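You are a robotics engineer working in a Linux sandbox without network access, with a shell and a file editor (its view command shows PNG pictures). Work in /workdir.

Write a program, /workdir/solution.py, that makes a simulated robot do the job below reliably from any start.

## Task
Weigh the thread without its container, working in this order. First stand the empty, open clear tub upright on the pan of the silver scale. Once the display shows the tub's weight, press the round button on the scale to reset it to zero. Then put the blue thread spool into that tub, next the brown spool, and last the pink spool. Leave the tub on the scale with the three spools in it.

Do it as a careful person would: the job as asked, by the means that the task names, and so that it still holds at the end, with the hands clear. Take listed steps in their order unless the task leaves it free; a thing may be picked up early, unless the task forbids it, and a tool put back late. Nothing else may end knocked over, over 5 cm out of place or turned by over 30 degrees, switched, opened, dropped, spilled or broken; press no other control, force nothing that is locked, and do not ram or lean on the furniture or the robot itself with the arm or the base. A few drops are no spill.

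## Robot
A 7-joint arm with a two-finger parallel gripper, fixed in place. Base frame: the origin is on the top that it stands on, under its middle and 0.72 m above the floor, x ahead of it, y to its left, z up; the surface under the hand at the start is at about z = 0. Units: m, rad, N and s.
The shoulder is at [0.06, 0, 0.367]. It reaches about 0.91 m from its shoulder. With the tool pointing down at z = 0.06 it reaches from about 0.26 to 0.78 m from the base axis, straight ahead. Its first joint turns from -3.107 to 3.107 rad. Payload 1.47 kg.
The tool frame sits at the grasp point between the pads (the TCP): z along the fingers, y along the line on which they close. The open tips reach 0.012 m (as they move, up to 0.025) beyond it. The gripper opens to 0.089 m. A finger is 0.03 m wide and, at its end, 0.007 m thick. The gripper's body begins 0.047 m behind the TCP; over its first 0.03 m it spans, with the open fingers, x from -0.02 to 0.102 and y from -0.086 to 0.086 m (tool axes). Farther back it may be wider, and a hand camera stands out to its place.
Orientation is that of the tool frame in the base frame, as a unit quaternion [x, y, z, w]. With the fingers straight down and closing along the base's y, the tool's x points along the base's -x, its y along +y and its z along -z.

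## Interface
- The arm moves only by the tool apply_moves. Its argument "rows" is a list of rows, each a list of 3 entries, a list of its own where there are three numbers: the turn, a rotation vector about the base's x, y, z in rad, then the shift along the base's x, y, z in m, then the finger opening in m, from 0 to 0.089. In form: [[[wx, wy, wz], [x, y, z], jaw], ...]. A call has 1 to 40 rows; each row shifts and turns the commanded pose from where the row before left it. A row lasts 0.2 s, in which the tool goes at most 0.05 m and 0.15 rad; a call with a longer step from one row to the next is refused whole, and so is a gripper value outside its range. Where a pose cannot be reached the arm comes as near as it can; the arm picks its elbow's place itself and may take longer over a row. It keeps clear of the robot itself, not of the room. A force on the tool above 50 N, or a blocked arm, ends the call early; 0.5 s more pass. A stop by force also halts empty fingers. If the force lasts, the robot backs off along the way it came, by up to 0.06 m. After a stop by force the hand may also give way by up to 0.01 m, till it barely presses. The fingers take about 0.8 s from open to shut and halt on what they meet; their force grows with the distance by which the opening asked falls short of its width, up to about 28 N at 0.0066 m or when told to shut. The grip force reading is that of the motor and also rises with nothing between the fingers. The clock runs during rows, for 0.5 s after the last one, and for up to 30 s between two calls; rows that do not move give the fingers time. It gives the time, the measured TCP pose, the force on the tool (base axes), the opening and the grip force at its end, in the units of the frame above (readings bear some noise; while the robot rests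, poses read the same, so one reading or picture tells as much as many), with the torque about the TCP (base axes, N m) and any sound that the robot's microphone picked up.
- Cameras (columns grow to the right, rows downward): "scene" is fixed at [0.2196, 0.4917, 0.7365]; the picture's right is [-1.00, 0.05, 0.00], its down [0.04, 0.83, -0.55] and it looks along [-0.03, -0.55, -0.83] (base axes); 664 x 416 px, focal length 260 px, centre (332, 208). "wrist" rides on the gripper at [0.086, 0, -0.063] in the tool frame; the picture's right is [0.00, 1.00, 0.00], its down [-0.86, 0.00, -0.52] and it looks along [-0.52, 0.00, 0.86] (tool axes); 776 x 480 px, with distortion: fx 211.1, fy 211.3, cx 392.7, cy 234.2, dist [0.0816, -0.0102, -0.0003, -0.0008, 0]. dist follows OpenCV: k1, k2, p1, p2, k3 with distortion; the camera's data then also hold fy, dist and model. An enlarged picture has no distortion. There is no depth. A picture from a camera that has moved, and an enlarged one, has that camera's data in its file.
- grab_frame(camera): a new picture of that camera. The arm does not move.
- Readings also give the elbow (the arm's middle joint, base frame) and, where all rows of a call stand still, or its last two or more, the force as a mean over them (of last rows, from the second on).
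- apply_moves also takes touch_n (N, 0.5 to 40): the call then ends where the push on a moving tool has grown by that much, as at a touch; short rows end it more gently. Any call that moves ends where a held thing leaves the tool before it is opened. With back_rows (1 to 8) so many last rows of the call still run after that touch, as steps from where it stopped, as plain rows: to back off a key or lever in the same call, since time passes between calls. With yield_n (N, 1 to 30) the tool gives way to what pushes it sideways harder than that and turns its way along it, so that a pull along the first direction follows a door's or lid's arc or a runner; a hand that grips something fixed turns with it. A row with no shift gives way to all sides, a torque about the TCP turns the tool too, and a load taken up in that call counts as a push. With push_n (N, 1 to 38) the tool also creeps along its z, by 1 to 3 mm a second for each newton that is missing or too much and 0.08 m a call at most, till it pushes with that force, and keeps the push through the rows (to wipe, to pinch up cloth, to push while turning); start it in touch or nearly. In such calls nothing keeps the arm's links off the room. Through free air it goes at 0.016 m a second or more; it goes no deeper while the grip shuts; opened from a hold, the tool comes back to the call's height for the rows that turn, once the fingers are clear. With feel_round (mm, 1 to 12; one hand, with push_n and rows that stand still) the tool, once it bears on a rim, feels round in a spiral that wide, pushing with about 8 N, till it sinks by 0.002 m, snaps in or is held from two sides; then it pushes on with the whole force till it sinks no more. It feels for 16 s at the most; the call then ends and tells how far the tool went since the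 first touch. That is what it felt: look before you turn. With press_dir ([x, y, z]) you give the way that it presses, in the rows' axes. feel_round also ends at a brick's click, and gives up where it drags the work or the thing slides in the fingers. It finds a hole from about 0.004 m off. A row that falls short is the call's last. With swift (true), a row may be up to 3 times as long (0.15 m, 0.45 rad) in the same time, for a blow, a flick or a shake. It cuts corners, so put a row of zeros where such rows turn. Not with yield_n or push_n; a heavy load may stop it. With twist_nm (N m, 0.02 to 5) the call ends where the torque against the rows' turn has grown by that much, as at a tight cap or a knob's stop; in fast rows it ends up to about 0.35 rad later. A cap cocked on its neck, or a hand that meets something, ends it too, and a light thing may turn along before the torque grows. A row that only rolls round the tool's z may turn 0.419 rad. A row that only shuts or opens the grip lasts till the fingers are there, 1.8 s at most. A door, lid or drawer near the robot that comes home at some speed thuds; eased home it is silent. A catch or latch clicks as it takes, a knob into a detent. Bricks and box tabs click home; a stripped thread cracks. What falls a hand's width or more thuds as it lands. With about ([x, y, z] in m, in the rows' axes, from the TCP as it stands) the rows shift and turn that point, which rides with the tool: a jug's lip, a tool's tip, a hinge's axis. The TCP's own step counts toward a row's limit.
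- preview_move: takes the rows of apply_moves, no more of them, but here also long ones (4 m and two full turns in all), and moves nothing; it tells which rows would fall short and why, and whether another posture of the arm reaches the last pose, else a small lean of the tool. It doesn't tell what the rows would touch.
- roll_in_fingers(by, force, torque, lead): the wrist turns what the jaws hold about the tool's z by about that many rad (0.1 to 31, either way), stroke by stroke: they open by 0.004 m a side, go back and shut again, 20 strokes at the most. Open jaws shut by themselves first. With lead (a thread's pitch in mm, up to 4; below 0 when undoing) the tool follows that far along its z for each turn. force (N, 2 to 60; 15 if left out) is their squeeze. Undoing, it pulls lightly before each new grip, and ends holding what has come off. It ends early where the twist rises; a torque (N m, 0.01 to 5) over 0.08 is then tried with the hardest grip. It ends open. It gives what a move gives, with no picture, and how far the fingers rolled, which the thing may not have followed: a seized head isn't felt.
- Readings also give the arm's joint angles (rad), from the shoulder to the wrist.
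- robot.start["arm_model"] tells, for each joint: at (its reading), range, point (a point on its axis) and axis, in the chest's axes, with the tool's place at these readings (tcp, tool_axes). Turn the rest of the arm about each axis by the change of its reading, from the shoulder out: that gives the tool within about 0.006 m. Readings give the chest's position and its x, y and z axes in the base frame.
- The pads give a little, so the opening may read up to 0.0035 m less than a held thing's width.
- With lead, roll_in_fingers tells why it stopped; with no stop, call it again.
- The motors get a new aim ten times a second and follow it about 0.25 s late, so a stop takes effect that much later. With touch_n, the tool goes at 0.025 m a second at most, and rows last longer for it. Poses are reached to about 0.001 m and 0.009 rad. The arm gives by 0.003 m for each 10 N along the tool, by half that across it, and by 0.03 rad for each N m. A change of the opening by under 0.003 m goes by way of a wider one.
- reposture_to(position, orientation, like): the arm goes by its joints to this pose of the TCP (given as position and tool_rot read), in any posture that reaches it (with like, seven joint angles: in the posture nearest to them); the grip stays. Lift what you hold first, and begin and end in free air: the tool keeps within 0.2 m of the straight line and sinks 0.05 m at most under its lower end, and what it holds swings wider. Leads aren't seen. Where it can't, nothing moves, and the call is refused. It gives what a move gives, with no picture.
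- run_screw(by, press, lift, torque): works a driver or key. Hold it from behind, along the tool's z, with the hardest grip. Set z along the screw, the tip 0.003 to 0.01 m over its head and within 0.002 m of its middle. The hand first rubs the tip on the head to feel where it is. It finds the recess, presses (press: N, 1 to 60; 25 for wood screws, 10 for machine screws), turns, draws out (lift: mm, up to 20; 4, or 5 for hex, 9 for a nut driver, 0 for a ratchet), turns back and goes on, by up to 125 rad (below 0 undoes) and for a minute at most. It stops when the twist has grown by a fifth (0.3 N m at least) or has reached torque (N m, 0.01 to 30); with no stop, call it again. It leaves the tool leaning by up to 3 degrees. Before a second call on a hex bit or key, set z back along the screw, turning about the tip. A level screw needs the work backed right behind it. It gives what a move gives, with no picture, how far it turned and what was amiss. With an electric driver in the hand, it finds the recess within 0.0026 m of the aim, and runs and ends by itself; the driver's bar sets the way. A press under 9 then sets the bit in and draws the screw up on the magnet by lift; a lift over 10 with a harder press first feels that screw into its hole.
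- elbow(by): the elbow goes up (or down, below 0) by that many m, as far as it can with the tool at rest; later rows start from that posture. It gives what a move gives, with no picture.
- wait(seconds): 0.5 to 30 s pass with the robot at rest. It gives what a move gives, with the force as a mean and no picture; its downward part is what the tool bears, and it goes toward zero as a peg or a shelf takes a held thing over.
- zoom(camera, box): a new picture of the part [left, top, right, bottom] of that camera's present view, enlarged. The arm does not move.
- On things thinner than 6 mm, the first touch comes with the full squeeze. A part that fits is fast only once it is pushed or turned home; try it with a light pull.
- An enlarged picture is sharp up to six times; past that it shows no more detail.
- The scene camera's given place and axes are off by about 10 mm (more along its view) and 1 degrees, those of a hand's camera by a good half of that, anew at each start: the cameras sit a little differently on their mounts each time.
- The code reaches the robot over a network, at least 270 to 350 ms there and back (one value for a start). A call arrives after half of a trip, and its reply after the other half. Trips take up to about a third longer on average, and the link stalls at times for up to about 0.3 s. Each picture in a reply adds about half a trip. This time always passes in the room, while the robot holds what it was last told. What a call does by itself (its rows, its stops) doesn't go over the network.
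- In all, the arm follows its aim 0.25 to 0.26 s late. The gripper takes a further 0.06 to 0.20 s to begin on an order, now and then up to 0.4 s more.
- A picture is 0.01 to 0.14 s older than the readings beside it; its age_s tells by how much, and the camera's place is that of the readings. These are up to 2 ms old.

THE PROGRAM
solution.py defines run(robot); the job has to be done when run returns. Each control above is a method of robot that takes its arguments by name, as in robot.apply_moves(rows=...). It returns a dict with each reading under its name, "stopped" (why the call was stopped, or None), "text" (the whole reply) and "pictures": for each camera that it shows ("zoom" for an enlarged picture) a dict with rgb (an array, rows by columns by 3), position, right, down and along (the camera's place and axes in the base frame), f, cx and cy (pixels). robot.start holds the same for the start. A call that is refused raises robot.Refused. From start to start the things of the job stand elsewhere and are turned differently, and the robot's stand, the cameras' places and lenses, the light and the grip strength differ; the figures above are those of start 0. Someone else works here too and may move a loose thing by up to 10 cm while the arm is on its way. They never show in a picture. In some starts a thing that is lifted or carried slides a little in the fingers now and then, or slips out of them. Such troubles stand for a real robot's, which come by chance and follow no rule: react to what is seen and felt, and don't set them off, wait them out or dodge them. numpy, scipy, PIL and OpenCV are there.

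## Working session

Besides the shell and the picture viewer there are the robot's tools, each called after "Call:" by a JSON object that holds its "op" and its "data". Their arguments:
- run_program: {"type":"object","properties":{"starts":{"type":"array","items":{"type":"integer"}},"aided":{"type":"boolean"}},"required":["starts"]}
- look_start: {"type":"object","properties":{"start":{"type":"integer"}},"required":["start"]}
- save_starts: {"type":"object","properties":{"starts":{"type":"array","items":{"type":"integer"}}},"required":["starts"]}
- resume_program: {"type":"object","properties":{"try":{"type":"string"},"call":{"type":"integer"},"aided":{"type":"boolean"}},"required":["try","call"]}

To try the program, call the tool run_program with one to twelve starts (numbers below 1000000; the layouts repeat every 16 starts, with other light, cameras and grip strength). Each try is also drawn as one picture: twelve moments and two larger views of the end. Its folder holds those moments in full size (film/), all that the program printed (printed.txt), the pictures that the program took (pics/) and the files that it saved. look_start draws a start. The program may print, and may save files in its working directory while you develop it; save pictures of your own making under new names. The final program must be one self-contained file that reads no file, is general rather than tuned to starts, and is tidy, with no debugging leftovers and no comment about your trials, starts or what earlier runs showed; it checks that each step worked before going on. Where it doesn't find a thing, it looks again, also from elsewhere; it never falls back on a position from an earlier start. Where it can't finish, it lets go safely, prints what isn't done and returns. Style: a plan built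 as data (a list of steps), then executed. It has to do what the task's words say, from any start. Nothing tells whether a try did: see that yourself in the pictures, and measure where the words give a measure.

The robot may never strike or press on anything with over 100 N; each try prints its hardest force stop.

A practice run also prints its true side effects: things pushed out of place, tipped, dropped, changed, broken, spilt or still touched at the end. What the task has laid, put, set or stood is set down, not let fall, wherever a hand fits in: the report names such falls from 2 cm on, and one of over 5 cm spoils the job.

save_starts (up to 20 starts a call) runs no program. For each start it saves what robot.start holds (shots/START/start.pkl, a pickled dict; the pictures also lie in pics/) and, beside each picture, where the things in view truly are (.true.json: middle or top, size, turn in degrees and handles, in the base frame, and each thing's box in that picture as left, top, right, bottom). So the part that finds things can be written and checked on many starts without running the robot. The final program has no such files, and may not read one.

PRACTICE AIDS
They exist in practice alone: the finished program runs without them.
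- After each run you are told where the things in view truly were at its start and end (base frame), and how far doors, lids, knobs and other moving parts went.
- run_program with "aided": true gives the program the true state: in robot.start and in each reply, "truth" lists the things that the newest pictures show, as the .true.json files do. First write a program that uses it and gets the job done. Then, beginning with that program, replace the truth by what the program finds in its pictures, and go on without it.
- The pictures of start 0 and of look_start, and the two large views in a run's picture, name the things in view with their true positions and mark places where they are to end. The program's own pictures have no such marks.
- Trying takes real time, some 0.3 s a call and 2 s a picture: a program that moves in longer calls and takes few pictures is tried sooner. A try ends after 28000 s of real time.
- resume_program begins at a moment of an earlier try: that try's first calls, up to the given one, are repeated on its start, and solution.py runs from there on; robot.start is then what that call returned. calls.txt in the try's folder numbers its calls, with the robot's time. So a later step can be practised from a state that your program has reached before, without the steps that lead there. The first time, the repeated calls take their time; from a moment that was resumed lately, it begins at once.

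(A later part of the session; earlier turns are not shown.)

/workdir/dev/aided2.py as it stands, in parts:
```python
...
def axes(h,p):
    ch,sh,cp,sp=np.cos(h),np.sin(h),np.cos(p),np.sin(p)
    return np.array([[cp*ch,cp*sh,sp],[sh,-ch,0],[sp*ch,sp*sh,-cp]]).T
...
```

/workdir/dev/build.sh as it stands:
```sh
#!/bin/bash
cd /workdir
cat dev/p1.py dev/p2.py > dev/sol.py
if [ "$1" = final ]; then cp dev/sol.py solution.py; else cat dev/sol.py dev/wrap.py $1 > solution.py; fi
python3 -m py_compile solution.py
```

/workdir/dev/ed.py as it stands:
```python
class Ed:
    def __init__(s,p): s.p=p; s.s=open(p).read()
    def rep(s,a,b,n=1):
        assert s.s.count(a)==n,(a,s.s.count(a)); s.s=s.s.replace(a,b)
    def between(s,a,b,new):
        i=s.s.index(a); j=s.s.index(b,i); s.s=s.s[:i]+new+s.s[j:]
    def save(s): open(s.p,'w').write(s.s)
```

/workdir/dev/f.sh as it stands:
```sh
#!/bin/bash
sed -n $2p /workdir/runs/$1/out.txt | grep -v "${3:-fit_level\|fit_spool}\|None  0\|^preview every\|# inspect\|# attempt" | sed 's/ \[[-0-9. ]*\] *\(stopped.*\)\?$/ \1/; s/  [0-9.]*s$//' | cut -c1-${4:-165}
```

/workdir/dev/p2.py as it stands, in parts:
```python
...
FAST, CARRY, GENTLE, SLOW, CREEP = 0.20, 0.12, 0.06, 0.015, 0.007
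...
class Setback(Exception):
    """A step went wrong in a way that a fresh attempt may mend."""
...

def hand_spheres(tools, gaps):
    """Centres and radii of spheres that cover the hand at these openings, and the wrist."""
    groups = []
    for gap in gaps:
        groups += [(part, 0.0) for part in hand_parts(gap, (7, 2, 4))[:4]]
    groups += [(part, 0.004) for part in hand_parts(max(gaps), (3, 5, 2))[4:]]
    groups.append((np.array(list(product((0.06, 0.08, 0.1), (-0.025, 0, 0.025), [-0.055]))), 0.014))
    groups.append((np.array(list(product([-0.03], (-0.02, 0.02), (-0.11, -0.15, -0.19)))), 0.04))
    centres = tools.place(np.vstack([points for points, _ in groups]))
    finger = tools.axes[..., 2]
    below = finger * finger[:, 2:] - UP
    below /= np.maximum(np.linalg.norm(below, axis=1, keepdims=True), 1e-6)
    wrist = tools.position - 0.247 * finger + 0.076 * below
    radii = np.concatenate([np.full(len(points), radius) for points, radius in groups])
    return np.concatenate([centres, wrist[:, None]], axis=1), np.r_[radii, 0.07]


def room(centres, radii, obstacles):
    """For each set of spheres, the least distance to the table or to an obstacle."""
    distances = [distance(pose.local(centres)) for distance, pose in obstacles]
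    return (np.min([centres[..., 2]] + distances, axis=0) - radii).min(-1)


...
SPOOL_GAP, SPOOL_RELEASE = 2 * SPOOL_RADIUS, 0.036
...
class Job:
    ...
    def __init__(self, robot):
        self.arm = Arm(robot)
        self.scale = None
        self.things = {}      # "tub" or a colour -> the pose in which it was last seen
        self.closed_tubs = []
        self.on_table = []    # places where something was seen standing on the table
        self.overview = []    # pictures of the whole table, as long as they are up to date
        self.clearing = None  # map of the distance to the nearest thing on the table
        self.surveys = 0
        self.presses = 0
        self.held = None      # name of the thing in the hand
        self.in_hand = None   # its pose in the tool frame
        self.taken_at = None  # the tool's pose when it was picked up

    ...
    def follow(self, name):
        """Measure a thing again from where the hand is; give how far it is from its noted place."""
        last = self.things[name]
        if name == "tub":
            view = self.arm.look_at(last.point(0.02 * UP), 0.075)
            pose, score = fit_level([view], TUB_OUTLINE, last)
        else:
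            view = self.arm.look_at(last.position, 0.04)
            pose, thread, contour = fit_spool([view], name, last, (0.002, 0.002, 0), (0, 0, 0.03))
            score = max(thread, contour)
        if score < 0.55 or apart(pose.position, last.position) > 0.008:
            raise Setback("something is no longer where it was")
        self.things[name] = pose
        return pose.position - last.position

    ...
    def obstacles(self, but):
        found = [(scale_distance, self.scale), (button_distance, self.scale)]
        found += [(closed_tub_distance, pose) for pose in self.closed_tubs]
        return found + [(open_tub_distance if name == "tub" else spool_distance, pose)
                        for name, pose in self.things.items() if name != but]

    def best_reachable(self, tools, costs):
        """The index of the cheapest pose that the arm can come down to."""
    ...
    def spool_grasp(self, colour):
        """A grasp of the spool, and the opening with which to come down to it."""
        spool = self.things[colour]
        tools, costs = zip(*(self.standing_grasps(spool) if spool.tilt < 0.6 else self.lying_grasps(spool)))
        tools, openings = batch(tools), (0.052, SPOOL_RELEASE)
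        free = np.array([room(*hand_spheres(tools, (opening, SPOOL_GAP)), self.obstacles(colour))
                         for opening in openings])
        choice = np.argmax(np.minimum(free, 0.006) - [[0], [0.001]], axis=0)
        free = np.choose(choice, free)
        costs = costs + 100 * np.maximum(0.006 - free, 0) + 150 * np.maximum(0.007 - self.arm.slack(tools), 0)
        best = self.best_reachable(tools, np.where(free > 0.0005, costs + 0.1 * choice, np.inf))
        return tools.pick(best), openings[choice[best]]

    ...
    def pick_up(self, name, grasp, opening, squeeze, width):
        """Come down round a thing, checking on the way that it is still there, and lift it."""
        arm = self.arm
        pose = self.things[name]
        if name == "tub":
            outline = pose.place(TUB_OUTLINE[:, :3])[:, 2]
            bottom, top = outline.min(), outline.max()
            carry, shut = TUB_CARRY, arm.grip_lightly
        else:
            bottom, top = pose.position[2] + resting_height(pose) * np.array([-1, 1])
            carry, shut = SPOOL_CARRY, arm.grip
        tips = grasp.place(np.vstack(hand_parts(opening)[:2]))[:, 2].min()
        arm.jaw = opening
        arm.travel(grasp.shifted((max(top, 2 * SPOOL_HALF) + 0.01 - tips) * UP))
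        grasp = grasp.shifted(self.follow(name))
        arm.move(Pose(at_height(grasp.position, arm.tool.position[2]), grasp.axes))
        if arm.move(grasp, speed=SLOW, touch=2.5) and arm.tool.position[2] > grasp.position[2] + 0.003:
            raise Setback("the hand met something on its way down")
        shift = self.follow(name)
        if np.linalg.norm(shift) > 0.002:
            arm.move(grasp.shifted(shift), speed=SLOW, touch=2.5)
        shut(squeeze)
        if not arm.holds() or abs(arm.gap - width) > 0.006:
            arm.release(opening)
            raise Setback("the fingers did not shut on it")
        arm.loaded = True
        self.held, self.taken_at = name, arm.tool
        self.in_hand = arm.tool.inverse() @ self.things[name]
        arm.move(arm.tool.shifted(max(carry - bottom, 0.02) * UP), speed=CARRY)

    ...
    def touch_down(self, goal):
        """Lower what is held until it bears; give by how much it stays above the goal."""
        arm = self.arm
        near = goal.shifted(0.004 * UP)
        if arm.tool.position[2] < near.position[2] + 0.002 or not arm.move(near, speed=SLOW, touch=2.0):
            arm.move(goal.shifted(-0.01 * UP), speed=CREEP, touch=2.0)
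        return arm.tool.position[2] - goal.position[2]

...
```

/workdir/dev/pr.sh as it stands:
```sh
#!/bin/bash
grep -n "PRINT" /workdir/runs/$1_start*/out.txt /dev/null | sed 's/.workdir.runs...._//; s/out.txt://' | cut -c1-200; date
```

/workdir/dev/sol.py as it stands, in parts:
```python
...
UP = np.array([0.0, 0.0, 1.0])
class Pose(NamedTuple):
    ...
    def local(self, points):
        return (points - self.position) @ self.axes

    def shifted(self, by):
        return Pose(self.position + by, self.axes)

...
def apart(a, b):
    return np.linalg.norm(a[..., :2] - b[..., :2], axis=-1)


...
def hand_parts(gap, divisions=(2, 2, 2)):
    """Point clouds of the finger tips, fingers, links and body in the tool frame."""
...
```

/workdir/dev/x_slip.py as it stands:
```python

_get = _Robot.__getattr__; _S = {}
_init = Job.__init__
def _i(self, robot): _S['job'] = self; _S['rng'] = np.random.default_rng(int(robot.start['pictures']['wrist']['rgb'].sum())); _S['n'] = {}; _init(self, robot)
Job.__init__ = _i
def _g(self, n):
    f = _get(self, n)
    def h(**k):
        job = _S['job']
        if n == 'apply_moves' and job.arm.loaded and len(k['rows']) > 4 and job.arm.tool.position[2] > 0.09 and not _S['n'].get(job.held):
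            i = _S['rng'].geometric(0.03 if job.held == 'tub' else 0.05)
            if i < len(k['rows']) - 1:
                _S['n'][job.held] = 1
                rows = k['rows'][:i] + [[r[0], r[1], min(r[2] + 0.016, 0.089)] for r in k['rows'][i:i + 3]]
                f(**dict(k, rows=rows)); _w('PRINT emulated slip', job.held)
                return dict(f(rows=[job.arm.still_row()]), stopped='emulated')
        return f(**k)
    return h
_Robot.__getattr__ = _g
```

```bash
cd /workdir && bash dev/f.sh 021_start5 268,324 "fit_level\|fit_spool\|fit_lean" 150; echo ...; bash dev/f.sh 021_start5 325,480 "fit_level\|fit_spool\|fit_lean\|^apply.*[0-9] *$\|^apply.*\] *$\|follow\|recognise_tub\|(blue" 150; echo; bash dev/f.sh 021_start9 155,310 "fit_level\|fit_spool\|fit_lean\|^apply.*\] *$" 150
```

```text
 # measure_in_hand () -> None <[0.0009 0.     0.0241] y31 t1>ERR [-2.1 -1.7 -1.3] tilt 1 0.3s
 # choose_places () -> ([0.011 0.    0.   ], [0.006 0.    0.   ], [-0.0015  0.      0.    ])
apply 247.0 7  [0.3647, 0.224, 0.1184] [42.  1. -0.] 0.0351 0.0 
PRINT emulated slip brown
apply 248.5 1  [0.3646, 0.2238, 0.118] [42.  1. -0.] 0.019 0.1 
PRINT put the brown spool into the tub: it slipped out of the fingers
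apply 249.9 3  [0.3651, 0.2244, 0.1242] [42.  1. -0.] 0.019 0.0 
apply 251.9 2  [0.3651, 0.2244, 0.1241] [42.  1. -0.] 0.0889 0.1 
apply 253.9 6  [0.3647, 0.2242, 0.2518] [42.  1. -0.] 0.0889 0.0 
apply 256.7 8  [0.5183, 0.1397, 0.3392] [42.  1. -0.] 0.0889 0.1 
repos 258.2 0  [0.5183, 0.1417, 0.3395] [17.  0. -0.] 0.0889 0.0 
apply 260.9 9  [0.3614, 0.1676, 0.1354] [29. -0.  0.] 0.0889 0.0 
apply 263.4 6  [0.2595, 0.2826, 0.1334] [55.  0.  0.] 0.0889 0.1 
 # recognise_tub ((V46, V47), [0.331  0.2446 0.018 ], 0.150) -> <[0.3316 0.2449 0.018 ] y41 t0> ERR [-0.4 -0.1 -0. ] tilt 0 0.7s
 # recognise_spool (blue, (V46, V47), [0.331  0.2446 0.018 ]) -> <[0.3068 0.2242 0.0413] y0 t0> ERR [-1.2 -0.8 -0.7] tilt 0 0.2s
 # recognise_spool (brown, (V46, V47), [0.331  0.2446 0.018 ]) -> <[0.3809 0.2117 0.0392] y0 t0> ERR [-1.1 -1.3 -0.8] tilt 0 0.5s
apply 267.7 8  [0.3993, 0.1285, 0.1353] [21.  0. -0.] 0.0889 0.1 
apply 270.4 7  [0.3135, 0.2602, 0.1362] [46. -0.  0.] 0.0889 0.0 
 # recognise_tub ((V48, V49), [0.3809 0.2117 0.0392], 0.150) -> <[0.3313 0.2453 0.018 ] y42 t0> ERR [-0.7  0.3  0. ] tilt 0 0.8s
 # recognise_spool (blue, (V48, V49), [0.3809 0.2117 0.0392]) -> <[0.3065 0.2243 0.0411] y0 t0> ERR [-1.5 -0.7 -0.9] tilt 0 0.2s
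 # recognise_spool (brown, (V48, V49), [0.3809 0.2117 0.0392]) -> <[0.3807 0.2118 0.0391] y0 t0> ERR [-1.3 -1.2 -0.9] tilt 0 0.1s
 # spool_grasp (brown) -> (<[0.3807 0.2118 0.0614] y-57 t0>, 0.036)
apply 277.1 19  [0.3803, 0.2127, 0.0955] [-56.   0.  -0.] 0.0358 0.0 
 # follow (brown) -> [ 0.0004 -0.      0.    ] ERR [-0.9 -1.3 -0.9] tilt 0 0.2s
apply 279.1 3  [0.3811, 0.2123, 0.0956] [-56.   0.  -0.] 0.0358 0.0 
apply 281.5 14 2.5 [0.3814, 0.2138, 0.0824] [-57.  -0.   0.] 0.0358 0.1 stopped in row 8: the force on the tool changed by 
PRINT put the brown spool into the tub: the hand met something on its way down
apply 283.1 4  [0.3805, 0.2131, 0.1237] [-57.  -0.   0.] 0.0358 0.0 
...
 # recognise_spool (brown, (V53, V54), [0.3811 0.2117 0.0391]) -> <[0.3806 0.2117 0.0389] y0 t0> ERR [-1.4 -1.3 -1.1] tilt 0 0.1s
 # spool_grasp (brown) -> (<[0.3807 0.2116 0.0612] y123 t3>, 0.036)
apply 309.6 14 2.5 [0.3812, 0.2113, 0.0817] [124.   3.  -0.] 0.0365 0.0 stopped in row 7: the force on the tool changed by 
PRINT put the brown spool into the tub: the hand met something on its way down
 # recognise_spool (brown, (V56, V57), [0.3314 0.2449 0.018 ]) -> <[0.3808 0.2118 0.0392] y0 t0> ERR [-1.2 -1.2 -0.8] tilt 0 0.1s
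 # recognise_spool (brown, (V58, V59), [0.3808 0.2118 0.0392]) -> <[0.3807 0.2116 0.0389] y0 t0> ERR [-1.3 -1.4 -1.1] tilt 0 0.1s
 # spool_grasp (brown) -> (<[0.3808 0.2115 0.0612] y123 t3>, 0.036)
apply 337.1 14 2.5 [0.38, 0.2129, 0.0815] [124.   3.   0.] 0.0356 0.0 stopped in row 7: the force on the tool changed by 
PRINT put the brown spool into the tub: the hand met something on its way down
repos 348.2 0  [0.5184, 0.1417, 0.3399] [17.  0.  0.] 0.0889 0.0 
 # recognise_spool (brown, (V61, V62), [0.3315 0.245  0.018 ]) -> <[0.3808 0.2119 0.0394] y0 t0> ERR [-1.2 -1.1 -0.6] tilt 0 0.1s
 # recognise_spool (brown, (V63, V64), [0.3808 0.2119 0.0394]) -> <[0.3807 0.2115 0.0389] y0 t0> ERR [-1.3 -1.5 -1.1] tilt 0 0.1s
 # spool_grasp (brown) -> (<[0.3851 0.2048 0.0772] y123 t0>, 0.052)
 # measure_in_hand () -> None <[ 0.0062 -0.0002  0.039 ] y126 t2>ERR [-1.7 -1.6 -0.7] tilt 0 0.3s
 # choose_places () -> ([0.014 0.    0.   ], [0.008 0.    0.   ], [-0.0015  0.      0.    ])
apply 391.8 12 2.0 [0.3255, 0.238, 0.08] [42.  3. -0.] 0.0276 27.3 stopped in row 5: the force on the tool changed by 
 # touch_down (<[0.3263 0.2378 0.0808] y42 t2>) -> -0.001

PRINT emulated slip blue
PRINT put the blue spool into the tub: it slipped out of the fingers
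 # recognise_tub ((V29, V30), [0.3326 0.3155 0.018 ], 0.150) -> <[0.3085 0.3264 0.018 ] y24 t0> ERR [ 0.5 -0.6  0. ] tilt 0 0.8s
 # recognise_spool (blue, (V29, V30), [0.3326 0.3155 0.018 ]) -> <[0.3442 0.2381 0.0309] y-46 t90> ERR [ 0.2 -1.9 -1.1] tilt 90 1.0s
 # recognise_spool (blue, (V31, V32), [0.3442 0.2381 0.0309]) -> <[0.3442 0.2383 0.0314] y-47 t90> ERR [ 0.2 -1.7 -0.6] tilt 90 0.6s
 # spool_grasp (blue) -> (<[0.3625 0.2491 0.0524] y43 t25>, 0.052)
 # follow (blue) -> [-0.0001 -0.0002  0.    ] ERR [ 0.1 -1.9 -0.6] tilt 90 0.2s
 # follow (blue) -> [0.0001 0.0009 0.    ] ERR [ 0.2 -1.  -0.6] tilt 90 0.2s
 # measure_in_hand () -> None <[-0.0239  0.0009  0.0366] y72 t68>ERR [-13.7 -10.6  -4.3] tilt 90 0.3s
preview would fall short: row 18 (row 18: the arm would meet the robot's body; short by 0.005 m and 0.0 rad; another posture of the arm reaches the la
preview would fall short: row 17, 18 (row 17: the arm would meet the robot's body; short by 0.004 m and 0.0 rad; another posture of the arm reaches th
preview would fall short: row 18, 19 (row 18: joint 5 at its end (1 is at the shoulder); short by 0.029 m and 0.0 rad; another posture of the arm reac
preview would fall short: row 18, 19 (row 18: joint 5 at its end (1 is at the shoulder); short by 0.031 m and 0.0 rad; another posture of the arm reac
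 # parking_pose (<function Job.stand_on_table.<locals>.hold at 0x7ff9ce7f16c0>, 0.070, 0.052) -> <[0.4316 0.104  0.0659] y62 t52>
 # touch_down (<[0.4316 0.104  0.0659] y62 t52>) -> -0.009
repos 219.2 0  [0.5219, 0.1297, 0.3394] [16. -0.  0.] 0.0889 0.0 
 # recognise_spool (blue, (V36, V37), [0.4388 0.1171 0.0155]) -> <[0.4282 0.0851 0.0122] y-19 t90> ERR [-0.8 -1.9 -1.8] tilt 90 0.6s
 # recognise_spool (pink, (V36, V37), [0.4388 0.1171 0.0155]) -> <[0.5302 0.1645 0.0204] y0 t0> ERR [ 0.2 -0.5 -1.6] tilt 0 0.1s
 # spool_grasp (blue) -> (<[0.4355 0.1062 0.0301] y71 t30>, 0.052)
 # follow (blue) -> [-0.0007 -0.0022  0.    ] ERR [-1.4 -4.1 -1.8] tilt 90 0.2s
 # follow (blue) -> [-0.0019 -0.0037  0.    ] ERR [-3.4 -7.9 -1.8] tilt 90 0.2s
apply 243.4 6  [0.4329, 0.0988, 0.1124] [ 71. -30.  -0.] 0.0188 0.0 stopped in row 6: the held thing left the tool; th 
PRINT put the blue spool into the tub: it slipped out of the fingers
repos 253.3 0  [0.5236, 0.1228, 0.3398] [15.  0. -0.] 0.0887 0.1 
 # recognise_tub ((V40, V41), [0.3085 0.3264 0.018 ], 0.150) -> <[0.3085 0.3267 0.018 ] y24 t0> ERR [ 0.5 -0.3  0. ] tilt 0 0.9s
 # recognise_spool (blue, (V42, V43), [0.4329 0.0988 0.0215]) -> <[0.4383 0.1007 0.0204] y0 t0> ERR [ 0.3 -1.3 -1.6] tilt 0 0.3s
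 # recognise_spool (pink, (V42, V43), [0.4329 0.0988 0.0215]) -> <[0.53   0.1645 0.0205] y0 t0> ERR [ 0.  -0.5 -1.5] tilt 0 0.1s
 # spool_grasp (blue) -> (<[0.4383 0.1007 0.0427] y15 t0>, 0.052)
 # follow (blue) -> [0.0001 0.0001 0.    ] ERR [ 0.4 -1.2 -1.6] tilt 0 0.2s
 # follow (blue) -> [0.0002 0.     0.    ] ERR [ 0.6 -1.2 -1.6] tilt 0 0.2s
 # follow (tub) -> [ 0.0004 -0.0004  0.    ] ERR [ 1.  -0.7  0. ] tilt 0 0.1s
 # measure_in_hand () -> None <[-0.002   0.0006  0.0262] y17 t0>ERR [-2.  -1.  -2.8] tilt 0 0.3s
 # choose_places () -> ([0. 0. 0.], [0. 0. 0.], [-0.0315  0.      0.    ])
apply 299.2 12 2.0 [0.2817, 0.3152, 0.0649] [24.  0. -0.] 0.027 27.7 stopped in row 8: the force on the tool changed by 
 # touch_down (<[0.2817 0.3148 0.0682] y24 t0>) -> -0.003
```

```bash
cd /workdir && cat > /tmp/e.py <<'EOF'
from ed import Ed
e=Ed('dev/p2.py')
e.rep('''def hand_spheres(tools, gaps):
''','''def hand_spheres(tools, gaps, divisions=(7, 2, 4)):
''')
e.rep('hand_parts(gap, (7, 2, 4))[:4]]','hand_parts(gap, divisions)[:4]]')
e.rep('''        free = np.array([room(*hand_spheres(tools, (opening, SPOOL_GAP)), self.obstacles(colour))
                         for opening in openings])
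''','''        obstacles = self.obstacles(colour)
        free = np.array([room(*hand_spheres(tools, (opening, SPOOL_GAP), (11, 6, 4)), obstacles)
                         for opening in openings])
''')
e.rep('''        best = self.best_reachable(tools, np.where(free > 0.0005''','''        for blocked in self.blocked_grasps:
            alike = abs(tools.axes[..., 1] @ blocked.axes[:, 1]) > 0.95
            costs += 0.5 * (alike & (apart(tools.position, blocked.position) < 0.006))
        best = self.best_reachable(tools, np.where(free > 0.0005''')
e.rep('''        self.surveys = 0
''','''        self.blocked_grasps = []
        self.surveys = 0
''')
e.rep('''            raise Setback("the hand met something on its way down")
''','''            self.blocked_grasps.append(grasp)
            raise Setback("the hand met something on its way down")
''')
e.rep('''            score = max(thread, contour)
''','''            score = max(thread, contour)
            # One picture tells little about a spool's place along its own axis.
            pose = pose.shifted(-last.local(pose.position)[2] * last.axes[:, 2])
''')
e.rep('goal.shifted(-0.01 * UP), speed=CREEP','goal.shifted(-0.025 * UP), speed=CREEP')
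e.save()
EOF
PYTHONPATH=dev python3 /tmp/e.py; bash dev/build.sh dev/x_slip.py; bash dev/f.sh 021_start4 166,182 "fit_level\|fit_spool\|fit_lean" 130;  bash dev/f.sh 021_start4 308,322 "fit_level\|fit_spool\|fit_lean" 130; for f in runs/02[01]_start*/out.txt; do grep "^apply" $f | grep -o "\] 0\.0[78][0-9]* [0-9.]*" | tr -d ']' | awk '{if($1<0.08 && n++<2) printf "%s/%s ",$1,$2; else if($1>=0.08){ if(p<0.08) printf "| "; n=0}; p=$1}'; echo; done
```

```text
 # measure_in_hand () -> None <[ 0.0008 -0.0004  0.0218] y19 t0>ERR [ 0.2  0.8 -0.8] tilt 1 0.3s
 # choose_places () -> ([0. 0. 0.], [0. 0. 0.], [-0.0315  0.      0.    ])
apply 174.8 12  [0.3316, 0.2459, 0.1112] [41. -0. -0.] 0.0271 22.1 
apply 178.7 15 2.0 [0.3307, 0.2467, 0.0698] [40.  0. -0.] 0.035 0.0 
PRINT emulated slip blue
apply 180.1 1  [0.3307, 0.2467, 0.0697] [40.  0. -0.] 0.0272 22.0 
 # measure_in_hand () -> None <[ 0.0007 -0.0004  0.0298] y19 t0>ERR [-0.9  0.5 -1.1] tilt 0 0.3s
apply 182.4 4  [0.3305, 0.2464, 0.0744] [40.  0. -0.] 0.0272 22.2 
apply 185.9 13 3.0 [0.3081, 0.2251, 0.0753] [41. -0. -0.] 0.0272 21.5 
apply 188.0 12 2.0 [0.3075, 0.2252, 0.0696] [41. -0.  0.] 0.0272 22.5 stopped in row 7: the force on the tool changed by 
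 # touch_down (<[0.3071 0.225  0.0719] y41 t0>) -> -0.002
apply 189.4 2  [0.3074, 0.225, 0.0696] [41.  0.  0.] 0.0362 0.0 
 # measure_in_hand () -> None <[-0.0008 -0.001   0.0213] y-13 t0>ERR [-0.4  0.9 -0.6] tilt 0 0.3s
 # choose_places () -> ([0.032 0.    0.   ], [0.03 0.   0.  ], [0.03 0.   0.  ])
apply 305.2 9  [0.3781, 0.2419, 0.1125] [42.  0.  0.] 0.035 0.1 
PRINT emulated slip pink
apply 306.6 1  [0.3779, 0.2419, 0.1124] [42.  0.  0.] 0.0274 19.7 
PRINT put the pink spool into the tub: emulated
apply 311.7 24  [0.4162, -0.0916, 0.1162] [-15.  -0.   0.] 0.019 0.0 stopped in row 22: the held thing left the tool; t 
apply 313.3 2  [0.4171, -0.0915, 0.1166] [-15.   0.   0.] 0.0328 0.1 
apply 314.7 3  [0.4161, -0.0914, 0.1246] [-14.   0.   0.] 0.0328 0.1 
apply 316.1 3  [0.4162, -0.0915, 0.1246] [-15.   0.   0.] 0.0328 0.1 
apply 317.9 2  [0.4162, -0.0915, 0.1245] [-15.   0.   0.] 0.0884 0.1 
apply 321.1 12  [0.3656, 0.1691, 0.1357] [29. -0. -0.] 0.0886 0.1 
apply 323.8 7  [0.2527, 0.2864, 0.1359] [55.  1.  0.] 0.0886 0.1 
| 0.0758/8.7 0.0758/8.8 | 
| 0.0762/7.3 0.0762/7.5 | 
| 0.0761/9.0 0.0756/9.0 | 
| 0.0765/7.9 0.0761/7.5 | 
| 0.0769/6.9 0.0763/7.1 | 0.073/0.1 0.073/0.1 | 0.0764/7.7 0.0764/7.1 | 
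| 0.0759/8.0 0.0759/7.8 | 0.0727/0.0 0.0727/0.1 | 0.0759/7.7 0.0759/8.1 | 
| 0.0764/7.3 0.0764/6.3 | 0.0729/0.0 0.0729/0.1 | 0.0762/7.5 0.0762/7.2 | 
| 0.0761/8.7 0.0755/9.0 | 0.0726/0.0 0.0726/0.0 | 0.0762/7.5 0.0762/7.1 | 
| 0.0763/9.5 0.0758/9.0 | 0.0726/0.1 0.0726/0.0 | 0.0755/8.8 0.0755/8.7 | 
| 0.0764/7.8 0.076/7.4 | 
```

Call:
{"op": "run_program", "data": {"starts": [10,11,12,14,15], "aided": true}}

```text
start 10: the program ran to its end; ended at 339 s after 184 calls; force stops 0; side effects: none; picture: runs/022_start10/film.png
truly, at the start (base frame, m): sorting tub middle [0.605, -0.065, 0.02], turned -48.0 degrees; scale pan top [0.333, 0.245, 0.018], turned 48.0 degrees; scale tare button middle [0.447, 0.217, 0.019], slid to -0.0 (shut 0.0, open 0.002); thread spool middle [0.549, 0.187, 0.022], turned 128.0 degrees; thread spool middle [0.658, 0.279, 0.022], turned -126.0 degrees; thread spool middle [0.458, 0.032, 0.022], turned -113.0 degrees; shirt button tub lid middle [0.255, 0.085, 0.039], turned 53.0 degrees; shirt button tub middle [0.255, 0.085, 0.02], turned 53.0 degrees; 11 mm shirt button middle [0.276, 0.083, 0.004], turned 94.0 degrees; 11 mm shirt button middle [0.265, 0.073, 0.004], turned 127.0 degrees; 11 mm shirt button middle [0.258, 0.062, 0.004], turned 49.0 degrees; 11 mm shirt button middle [0.256, 0.084, 0.004], turned 111.0 degrees; 11 mm shirt button middle [0.263, 0.095, 0.004], turned 94.0 degrees; 11 mm shirt button middle [0.244, 0.076, 0.004], turned 45.0 degrees; 11 mm shirt button middle [0.253, 0.107, 0.004], turned 135.0 degrees; 11 mm shirt button middle [0.242, 0.097, 0.004], turned 103.0 degrees
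truly, at the end (base frame, m): sorting tub middle [0.333, 0.248, 0.038], turned -48.0 degrees; scale pan top [0.333, 0.245, 0.018], turned 48.0 degrees; scale tare button middle [0.447, 0.217, 0.019], slid to -0.0 (shut 0.0, open 0.002); thread spool middle [0.309, 0.229, 0.042], turned 149.0 degrees; thread spool middle [0.331, 0.251, 0.042], turned -112.0 degrees; thread spool middle [0.355, 0.271, 0.042], turned -6.0 degrees; scale middle [0.347, 0.233, 0.009], turned 48.0 degrees; shirt button tub lid middle [0.255, 0.085, 0.039], turned 53.0 degrees; 11 mm shirt button middle [0.276, 0.083, 0.004], turned 94.0 degrees; shirt button tub middle [0.255, 0.085, 0.02], turned 53.0 degrees; 11 mm shirt button middle [0.263, 0.095, 0.004], turned 94.0 degrees; 11 mm shirt button middle [0.253, 0.107, 0.004], turned 135.0 degrees; 11 mm shirt button middle [0.265, 0.073, 0.004], turned 127.0 degrees; 11 mm shirt button middle [0.256, 0.084, 0.004], turned 111.0 degrees; 11 mm shirt button middle [0.242, 0.097, 0.004], turned 103.0 degrees; 11 mm shirt button middle [0.258, 0.062, 0.004], turned 49.0 degrees
truly, parts that move: scale tare button slides from 0 (shut) to 2 (open) mm: -0 at the start, -0 to 1.4 on the way, -0 at the end; top third notions cabinet drawer slides from 0 (shut) to 125 (open) mm: 0 at the start, 0 to 0 on the way, 0 at the end; top second notions cabinet drawer slides from 0 (shut) to 125 (open) mm: 0 at the start, 0 to 0 on the way, 0 at the end

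start 11: the program ran to its end; ended at 605 s after 310 calls; force stops 0; side effects: none; picture: runs/022_start11/film.png
truly, at the start (base frame, m): sorting tub middle [0.322, -0.239, 0.02], turned -176.0 degrees; scale pan top [0.333, 0.245, 0.018], turned 48.0 degrees; scale tare button middle [0.447, 0.217, 0.019], slid to -0.0 (shut 0.0, open 0.002); thread spool middle [0.526, 0.23, 0.022], turned 171.0 degrees; thread spool middle [0.661, 0.299, 0.022], turned -95.0 degrees; thread spool middle [0.532, 0.1, 0.022], turned 34.0 degrees; 18 mm spare button middle [0.217, 0.544, 0.232], turned 58.0 degrees; 18 mm spare button middle [0.234, 0.557, 0.232], turned 83.0 degrees; 18 mm spare button middle [0.248, 0.572, 0.232], turned 94.0 degrees; 18 mm spare button middle [0.215, 0.575, 0.232], turned 72.0 degrees; 15 mm spare button middle [0.177, 0.501, 0.159], turned 70.0 degrees; top second notions cabinet drawer middle [0.129, 0.524, 0.248], slid to 0.0 (shut 0.0, open 0.125); top third notions cabinet drawer middle [0.197, 0.593, 0.248], slid to 0.0 (shut 0.0, open 0.125); second second notions cabinet drawer middle [0.129, 0.524, 0.175], slid to 0.0 (shut 0.0, open 0.125); 18 mm spare button middle [0.287, 0.612, 0.159], turned 133.0 degrees; second third notions cabinet drawer middle [0.197, 0.593, 0.175], slid to 0.0 (shut 0.0, open 0.125)
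truly, at the end (base frame, m): sorting tub middle [0.35, 0.222, 0.038], turned -42.0 degrees; scale tare button middle [0.447, 0.217, 0.019], slid to -0.0 (shut 0.0, open 0.002); thread spool middle [0.329, 0.199, 0.042], turned 156.0 degrees; thread spool middle [0.35, 0.22, 0.042], turned 31.0 degrees; thread spool middle [0.37, 0.244, 0.042], turned 71.0 degrees; scale middle [0.347, 0.233, 0.009], turned 48.0 degrees; shirt button tub lid middle [0.255, 0.085, 0.039], turned 53.0 degrees; 11 mm shirt button middle [0.276, 0.083, 0.004], turned 94.0 degrees; shirt button tub middle [0.255, 0.085, 0.02], turned 53.0 degrees; 11 mm shirt button middle [0.263, 0.095, 0.004], turned 94.0 degrees; 11 mm shirt button middle [0.253, 0.107, 0.004], turned 135.0 degrees; 11 mm shirt button middle [0.265, 0.073, 0.004], turned 127.0 degrees; 11 mm shirt button middle [0.256, 0.084, 0.004], turned 111.0 degrees; 11 mm shirt button middle [0.242, 0.097, 0.004], turned 103.0 degrees; 11 mm shirt button middle [0.258, 0.062, 0.004], turned 49.0 degrees; 11 mm shirt button middle [0.244, 0.076, 0.004], turned 45.0 degrees
truly, parts that move: scale tare button slides from 0 (shut) to 2 (open) mm: -0 at the start, -0 to 1.5 on the way, -0 at the end; top second notions cabinet drawer slides from 0 (shut) to 125 (open) mm: 0 at the start, 0 to 0 on the way, 0 at the end; top third notions cabinet drawer slides from 0 (shut) to 125 (open) mm: 0 at the start, 0 to 0 on the way, 0 at the end; second second notions cabinet drawer slides from 0 (shut) to 125 (open) mm: 0 at the start, 0 to 0 on the way, 0 at the end; second third notions cabinet drawer slides from 0 (shut) to 125 (open) mm: 0 at the start, 0 to 0 on the way, 0 at the end; third right notions cabinet drawer slides from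 0 (shut) to 125 (open) mm: 0 at the start, 0 to 0 on the way, 0 at the end

start 12: the program ran to its end; ended at 322 s after 165 calls; force stops 0; side effects: none; picture: runs/022_start12/film.png
truly, at the start (base frame, m): sorting tub middle [0.36, -0.098, 0.02], turned 165.0 degrees; scale pan top [0.333, 0.316, 0.018], turned 48.0 degrees; scale tare button middle [0.447, 0.287, 0.019], slid to -0.0 (shut 0.0, open 0.002); thread spool middle [0.535, 0.193, 0.022], turned 114.0 degrees; thread spool middle [0.632, 0.314, 0.022], turned 120.0 degrees; thread spool middle [0.459, 0.001, 0.022], turned -135.0 degrees; 18 mm spare button middle [0.217, 0.614, 0.232], turned 58.0 degrees; 18 mm spare button middle [0.234, 0.628, 0.232], turned 83.0 degrees; 15 mm spare button middle [0.177, 0.571, 0.159], turned 70.0 degrees; 15 mm spare button middle [0.151, 0.547, 0.159], turned 118.0 degrees; 15 mm spare button middle [0.162, 0.56, 0.159], turned 111.0 degrees; top second notions cabinet drawer middle [0.129, 0.595, 0.248], slid to 0.0 (shut 0.0, open 0.125); 15 mm spare button middle [0.16, 0.589, 0.159], turned 106.0 degrees; top third notions cabinet drawer middle [0.197, 0.663, 0.248], slid to 0.0 (shut 0.0, open 0.125); top left notions cabinet drawer middle [0.06, 0.526, 0.248], slid to 0.0 (shut 0.0, open 0.125); second second notions cabinet drawer middle [0.129, 0.595, 0.175], slid to 0.0 (shut 0.0, open 0.125)
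truly, at the end (base frame, m): sorting tub middle [0.326, 0.32, 0.038], turned -35.0 degrees; scale pan top [0.333, 0.316, 0.018], turned 48.0 degrees; scale tare button middle [0.447, 0.287, 0.019], slid to -0.0 (shut 0.0, open 0.002); thread spool middle [0.312, 0.298, 0.042], turned -152.0 degrees; thread spool middle [0.326, 0.322, 0.042], turned 149.0 degrees; thread spool middle [0.342, 0.345, 0.042], turned -81.0 degrees; scale middle [0.347, 0.304, 0.009], turned 48.0 degrees; shirt button tub lid middle [0.255, 0.156, 0.039], turned 53.0 degrees; 11 mm shirt button middle [0.276, 0.154, 0.004], turned 94.0 degrees; shirt button tub middle [0.255, 0.156, 0.02], turned 53.0 degrees; 11 mm shirt button middle [0.263, 0.166, 0.004], turned 94.0 degrees; 11 mm shirt button middle [0.253, 0.177, 0.004], turned 135.0 degrees; 11 mm shirt button middle [0.265, 0.144, 0.004], turned 127.0 degrees; 11 mm shirt button middle [0.256, 0.155, 0.004], turned 111.0 degrees; 11 mm shirt button middle [0.242, 0.167, 0.004], turned 103.0 degrees; 11 mm shirt button middle [0.258, 0.133, 0.004], turned 49.0 degrees
truly, parts that move: scale tare button slides from 0 (shut) to 2 (open) mm: -0 at the start, -0 to 1.5 on the way, -0 at the end; top second notions cabinet drawer slides from 0 (shut) to 125 (open) mm: 0 at the start, 0 to 0 on the way, 0 at the end; top third notions cabinet drawer slides from 0 (shut) to 125 (open) mm: 0 at the start, 0 to 0 on the way, 0 at the end; top left notions cabinet drawer slides from 0 (shut) to 125 (open) mm: 0 at the start, 0 to 0 on the way, 0 at the end; second second notions cabinet drawer slides from 0 (shut) to 125 (open) mm: 0 at the start, 0 to 0 on the way, 0 at the end

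start 14: the program ran to its end; ended at 443 s after 245 calls; force stops 0; side effects: none; picture: runs/022_start14/film.png
truly, at the start (base frame, m): sorting tub middle [0.328, -0.098, 0.02], turned -100.0 degrees; scale pan top [0.333, 0.316, 0.018], turned 48.0 degrees; scale tare button middle [0.447, 0.287, 0.019], slid to -0.0 (shut 0.0, open 0.002); thread spool middle [0.484, 0.353, 0.022], turned 107.0 degrees; thread spool middle [0.677, 0.261, 0.022], turned -150.0 degrees; thread spool middle [0.446, -0.053, 0.022], turned 39.0 degrees; shirt button tub lid middle [0.255, 0.156, 0.039], turned 53.0 degrees; shirt button tub middle [0.255, 0.156, 0.02], turned 53.0 degrees; scale middle [0.347, 0.304, 0.009], turned 48.0 degrees; sorting tub lid middle [0.205, 0.042, 0.004], turned 129.0 degrees
truly, at the end (base frame, m): sorting tub middle [0.331, 0.315, 0.038], turned -39.0 degrees; scale pan top [0.333, 0.316, 0.018], turned 48.0 degrees; scale tare button middle [0.447, 0.287, 0.019], slid to -0.0 (shut 0.0, open 0.002); thread spool middle [0.309, 0.292, 0.042], turned 114.0 degrees; thread spool middle [0.329, 0.314, 0.042], turned -111.0 degrees; thread spool middle [0.347, 0.337, 0.042], turned 61.0 degrees; scale middle [0.347, 0.304, 0.009], turned 48.0 degrees; shirt button tub lid middle [0.255, 0.156, 0.039], turned 53.0 degrees; 11 mm shirt button middle [0.276, 0.154, 0.004], turned 94.0 degrees; shirt button tub middle [0.255, 0.156, 0.02], turned 53.0 degrees; 11 mm shirt button middle [0.263, 0.166, 0.004], turned 94.0 degrees; 11 mm shirt button middle [0.253, 0.177, 0.004], turned 135.0 degrees; 11 mm shirt button middle [0.265, 0.144, 0.004], turned 127.0 degrees; 11 mm shirt button middle [0.256, 0.155, 0.004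], turned 111.0 degrees; 11 mm shirt button middle [0.242, 0.167, 0.004], turned 103.0 degrees; 11 mm shirt button middle [0.258, 0.133, 0.004], turned 49.0 degrees
truly, parts that move: scale tare button slides from 0 (shut) to 2 (open) mm: -0 at the start, -0 to 1.5 on the way, -0 at the end

start 15: the program ran to its end; ended at 324 s after 181 calls; force stops 0; side effects: none; picture: runs/022_start15/film.png
truly, at the start (base frame, m): sorting tub middle [0.365, -0.161, 0.02], turned -67.0 degrees; scale pan top [0.333, 0.245, 0.018], turned 48.0 degrees; scale tare button middle [0.447, 0.217, 0.019], slid to -0.0 (shut 0.0, open 0.002); thread spool middle [0.541, 0.199, 0.022], turned 129.0 degrees; thread spool middle [0.617, 0.23, 0.022], turned -160.0 degrees; thread spool middle [0.537, 0.009, 0.022], turned 23.0 degrees; shirt button tub lid middle [0.255, 0.085, 0.039], turned 53.0 degrees; shirt button tub middle [0.255, 0.085, 0.02], turned 53.0 degrees; scale middle [0.347, 0.233, 0.009], turned 48.0 degrees; 11 mm shirt button middle [0.276, 0.083, 0.004], turned 94.0 degrees; 11 mm shirt button middle [0.265, 0.073, 0.004], turned 127.0 degrees; 11 mm shirt button middle [0.263, 0.095, 0.004], turned 94.0 degrees; 11 mm shirt button middle [0.256, 0.084, 0.004], turned 111.0 degrees; 11 mm shirt button middle [0.258, 0.062, 0.004], turned 49.0 degrees; 11 mm shirt button middle [0.253, 0.107, 0.004], turned 135.0 degrees; 11 mm shirt button middle [0.244, 0.076, 0.004], turned 45.0 degrees
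truly, at the end (base frame, m): sorting tub middle [0.334, 0.246, 0.038], turned -49.0 degrees; scale pan top [0.333, 0.245, 0.018], turned 48.0 degrees; scale tare button middle [0.447, 0.217, 0.019], slid to -0.0 (shut 0.0, open 0.002); thread spool middle [0.31, 0.226, 0.042], turned 147.0 degrees; thread spool middle [0.332, 0.244, 0.042], turned -136.0 degrees; thread spool middle [0.357, 0.266, 0.042], turned 68.0 degrees; scale middle [0.347, 0.233, 0.009], turned 48.0 degrees; shirt button tub lid middle [0.255, 0.085, 0.039], turned 53.0 degrees; 11 mm shirt button middle [0.276, 0.083, 0.004], turned 94.0 degrees; shirt button tub middle [0.255, 0.085, 0.02], turned 53.0 degrees; 11 mm shirt button middle [0.263, 0.095, 0.004], turned 94.0 degrees; 11 mm shirt button middle [0.253, 0.107, 0.004], turned 135.0 degrees; 11 mm shirt button middle [0.265, 0.073, 0.004], turned 127.0 degrees; 11 mm shirt button middle [0.256, 0.084, 0.004], turned 111.0 degrees; 11 mm shirt button middle [0.242, 0.097, 0.004], turned 103.0 degrees; 11 mm shirt button middle [0.258, 0.062, 0.004], turned 49.0 degrees
truly, parts that move: scale tare button slides from 0 (shut) to 2 (open) mm: -0 at the start, -0 to 1.5 on the way, -0 at the end
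```

```bash
cd /workdir && bash dev/pr.sh 022 | sed 's/PRINT //; s/put the //; s/ spool into the tub//'
```

```text
start10/74:emulated slip tub
start10/76:stand the tub on the pan: it slipped out of the fingers
start10/214:emulated slip brown
start10/269:emulated slip pink
start10/271:pink: it slipped out of the fingers
start11/66:stand the tub on the pan: something is no longer where it was
start11/102:emulated slip tub
start11/104:stand the tub on the pan: it slipped out of the fingers
start11/216:emulated slip blue
start11/218:blue: it slipped out of the fingers
start11/388:emulated slip brown
start11/390:brown: it slipped out of the fingers
start12/125:emulated slip blue
start12/127:blue: it slipped out of the fingers
start12/238:emulated slip brown
start14/75:emulated slip tub
start14/77:stand the tub on the pan: it slipped out of the fingers
start14/156:emulated slip blue
start14/158:blue: it slipped out of the fingers
start14/237:emulated slip brown
start14/239:brown: it slipped out of the fingers
start14/334:emulated slip pink
start14/336:pink: it slipped out of the fingers
start15/74:emulated slip tub
start15/76:stand the tub on the pan: it slipped out of the fingers
start15/200:emulated slip brown
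start15/202:brown: it slipped out of the fingers
start15/300:emulated slip pink
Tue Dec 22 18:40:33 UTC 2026
```

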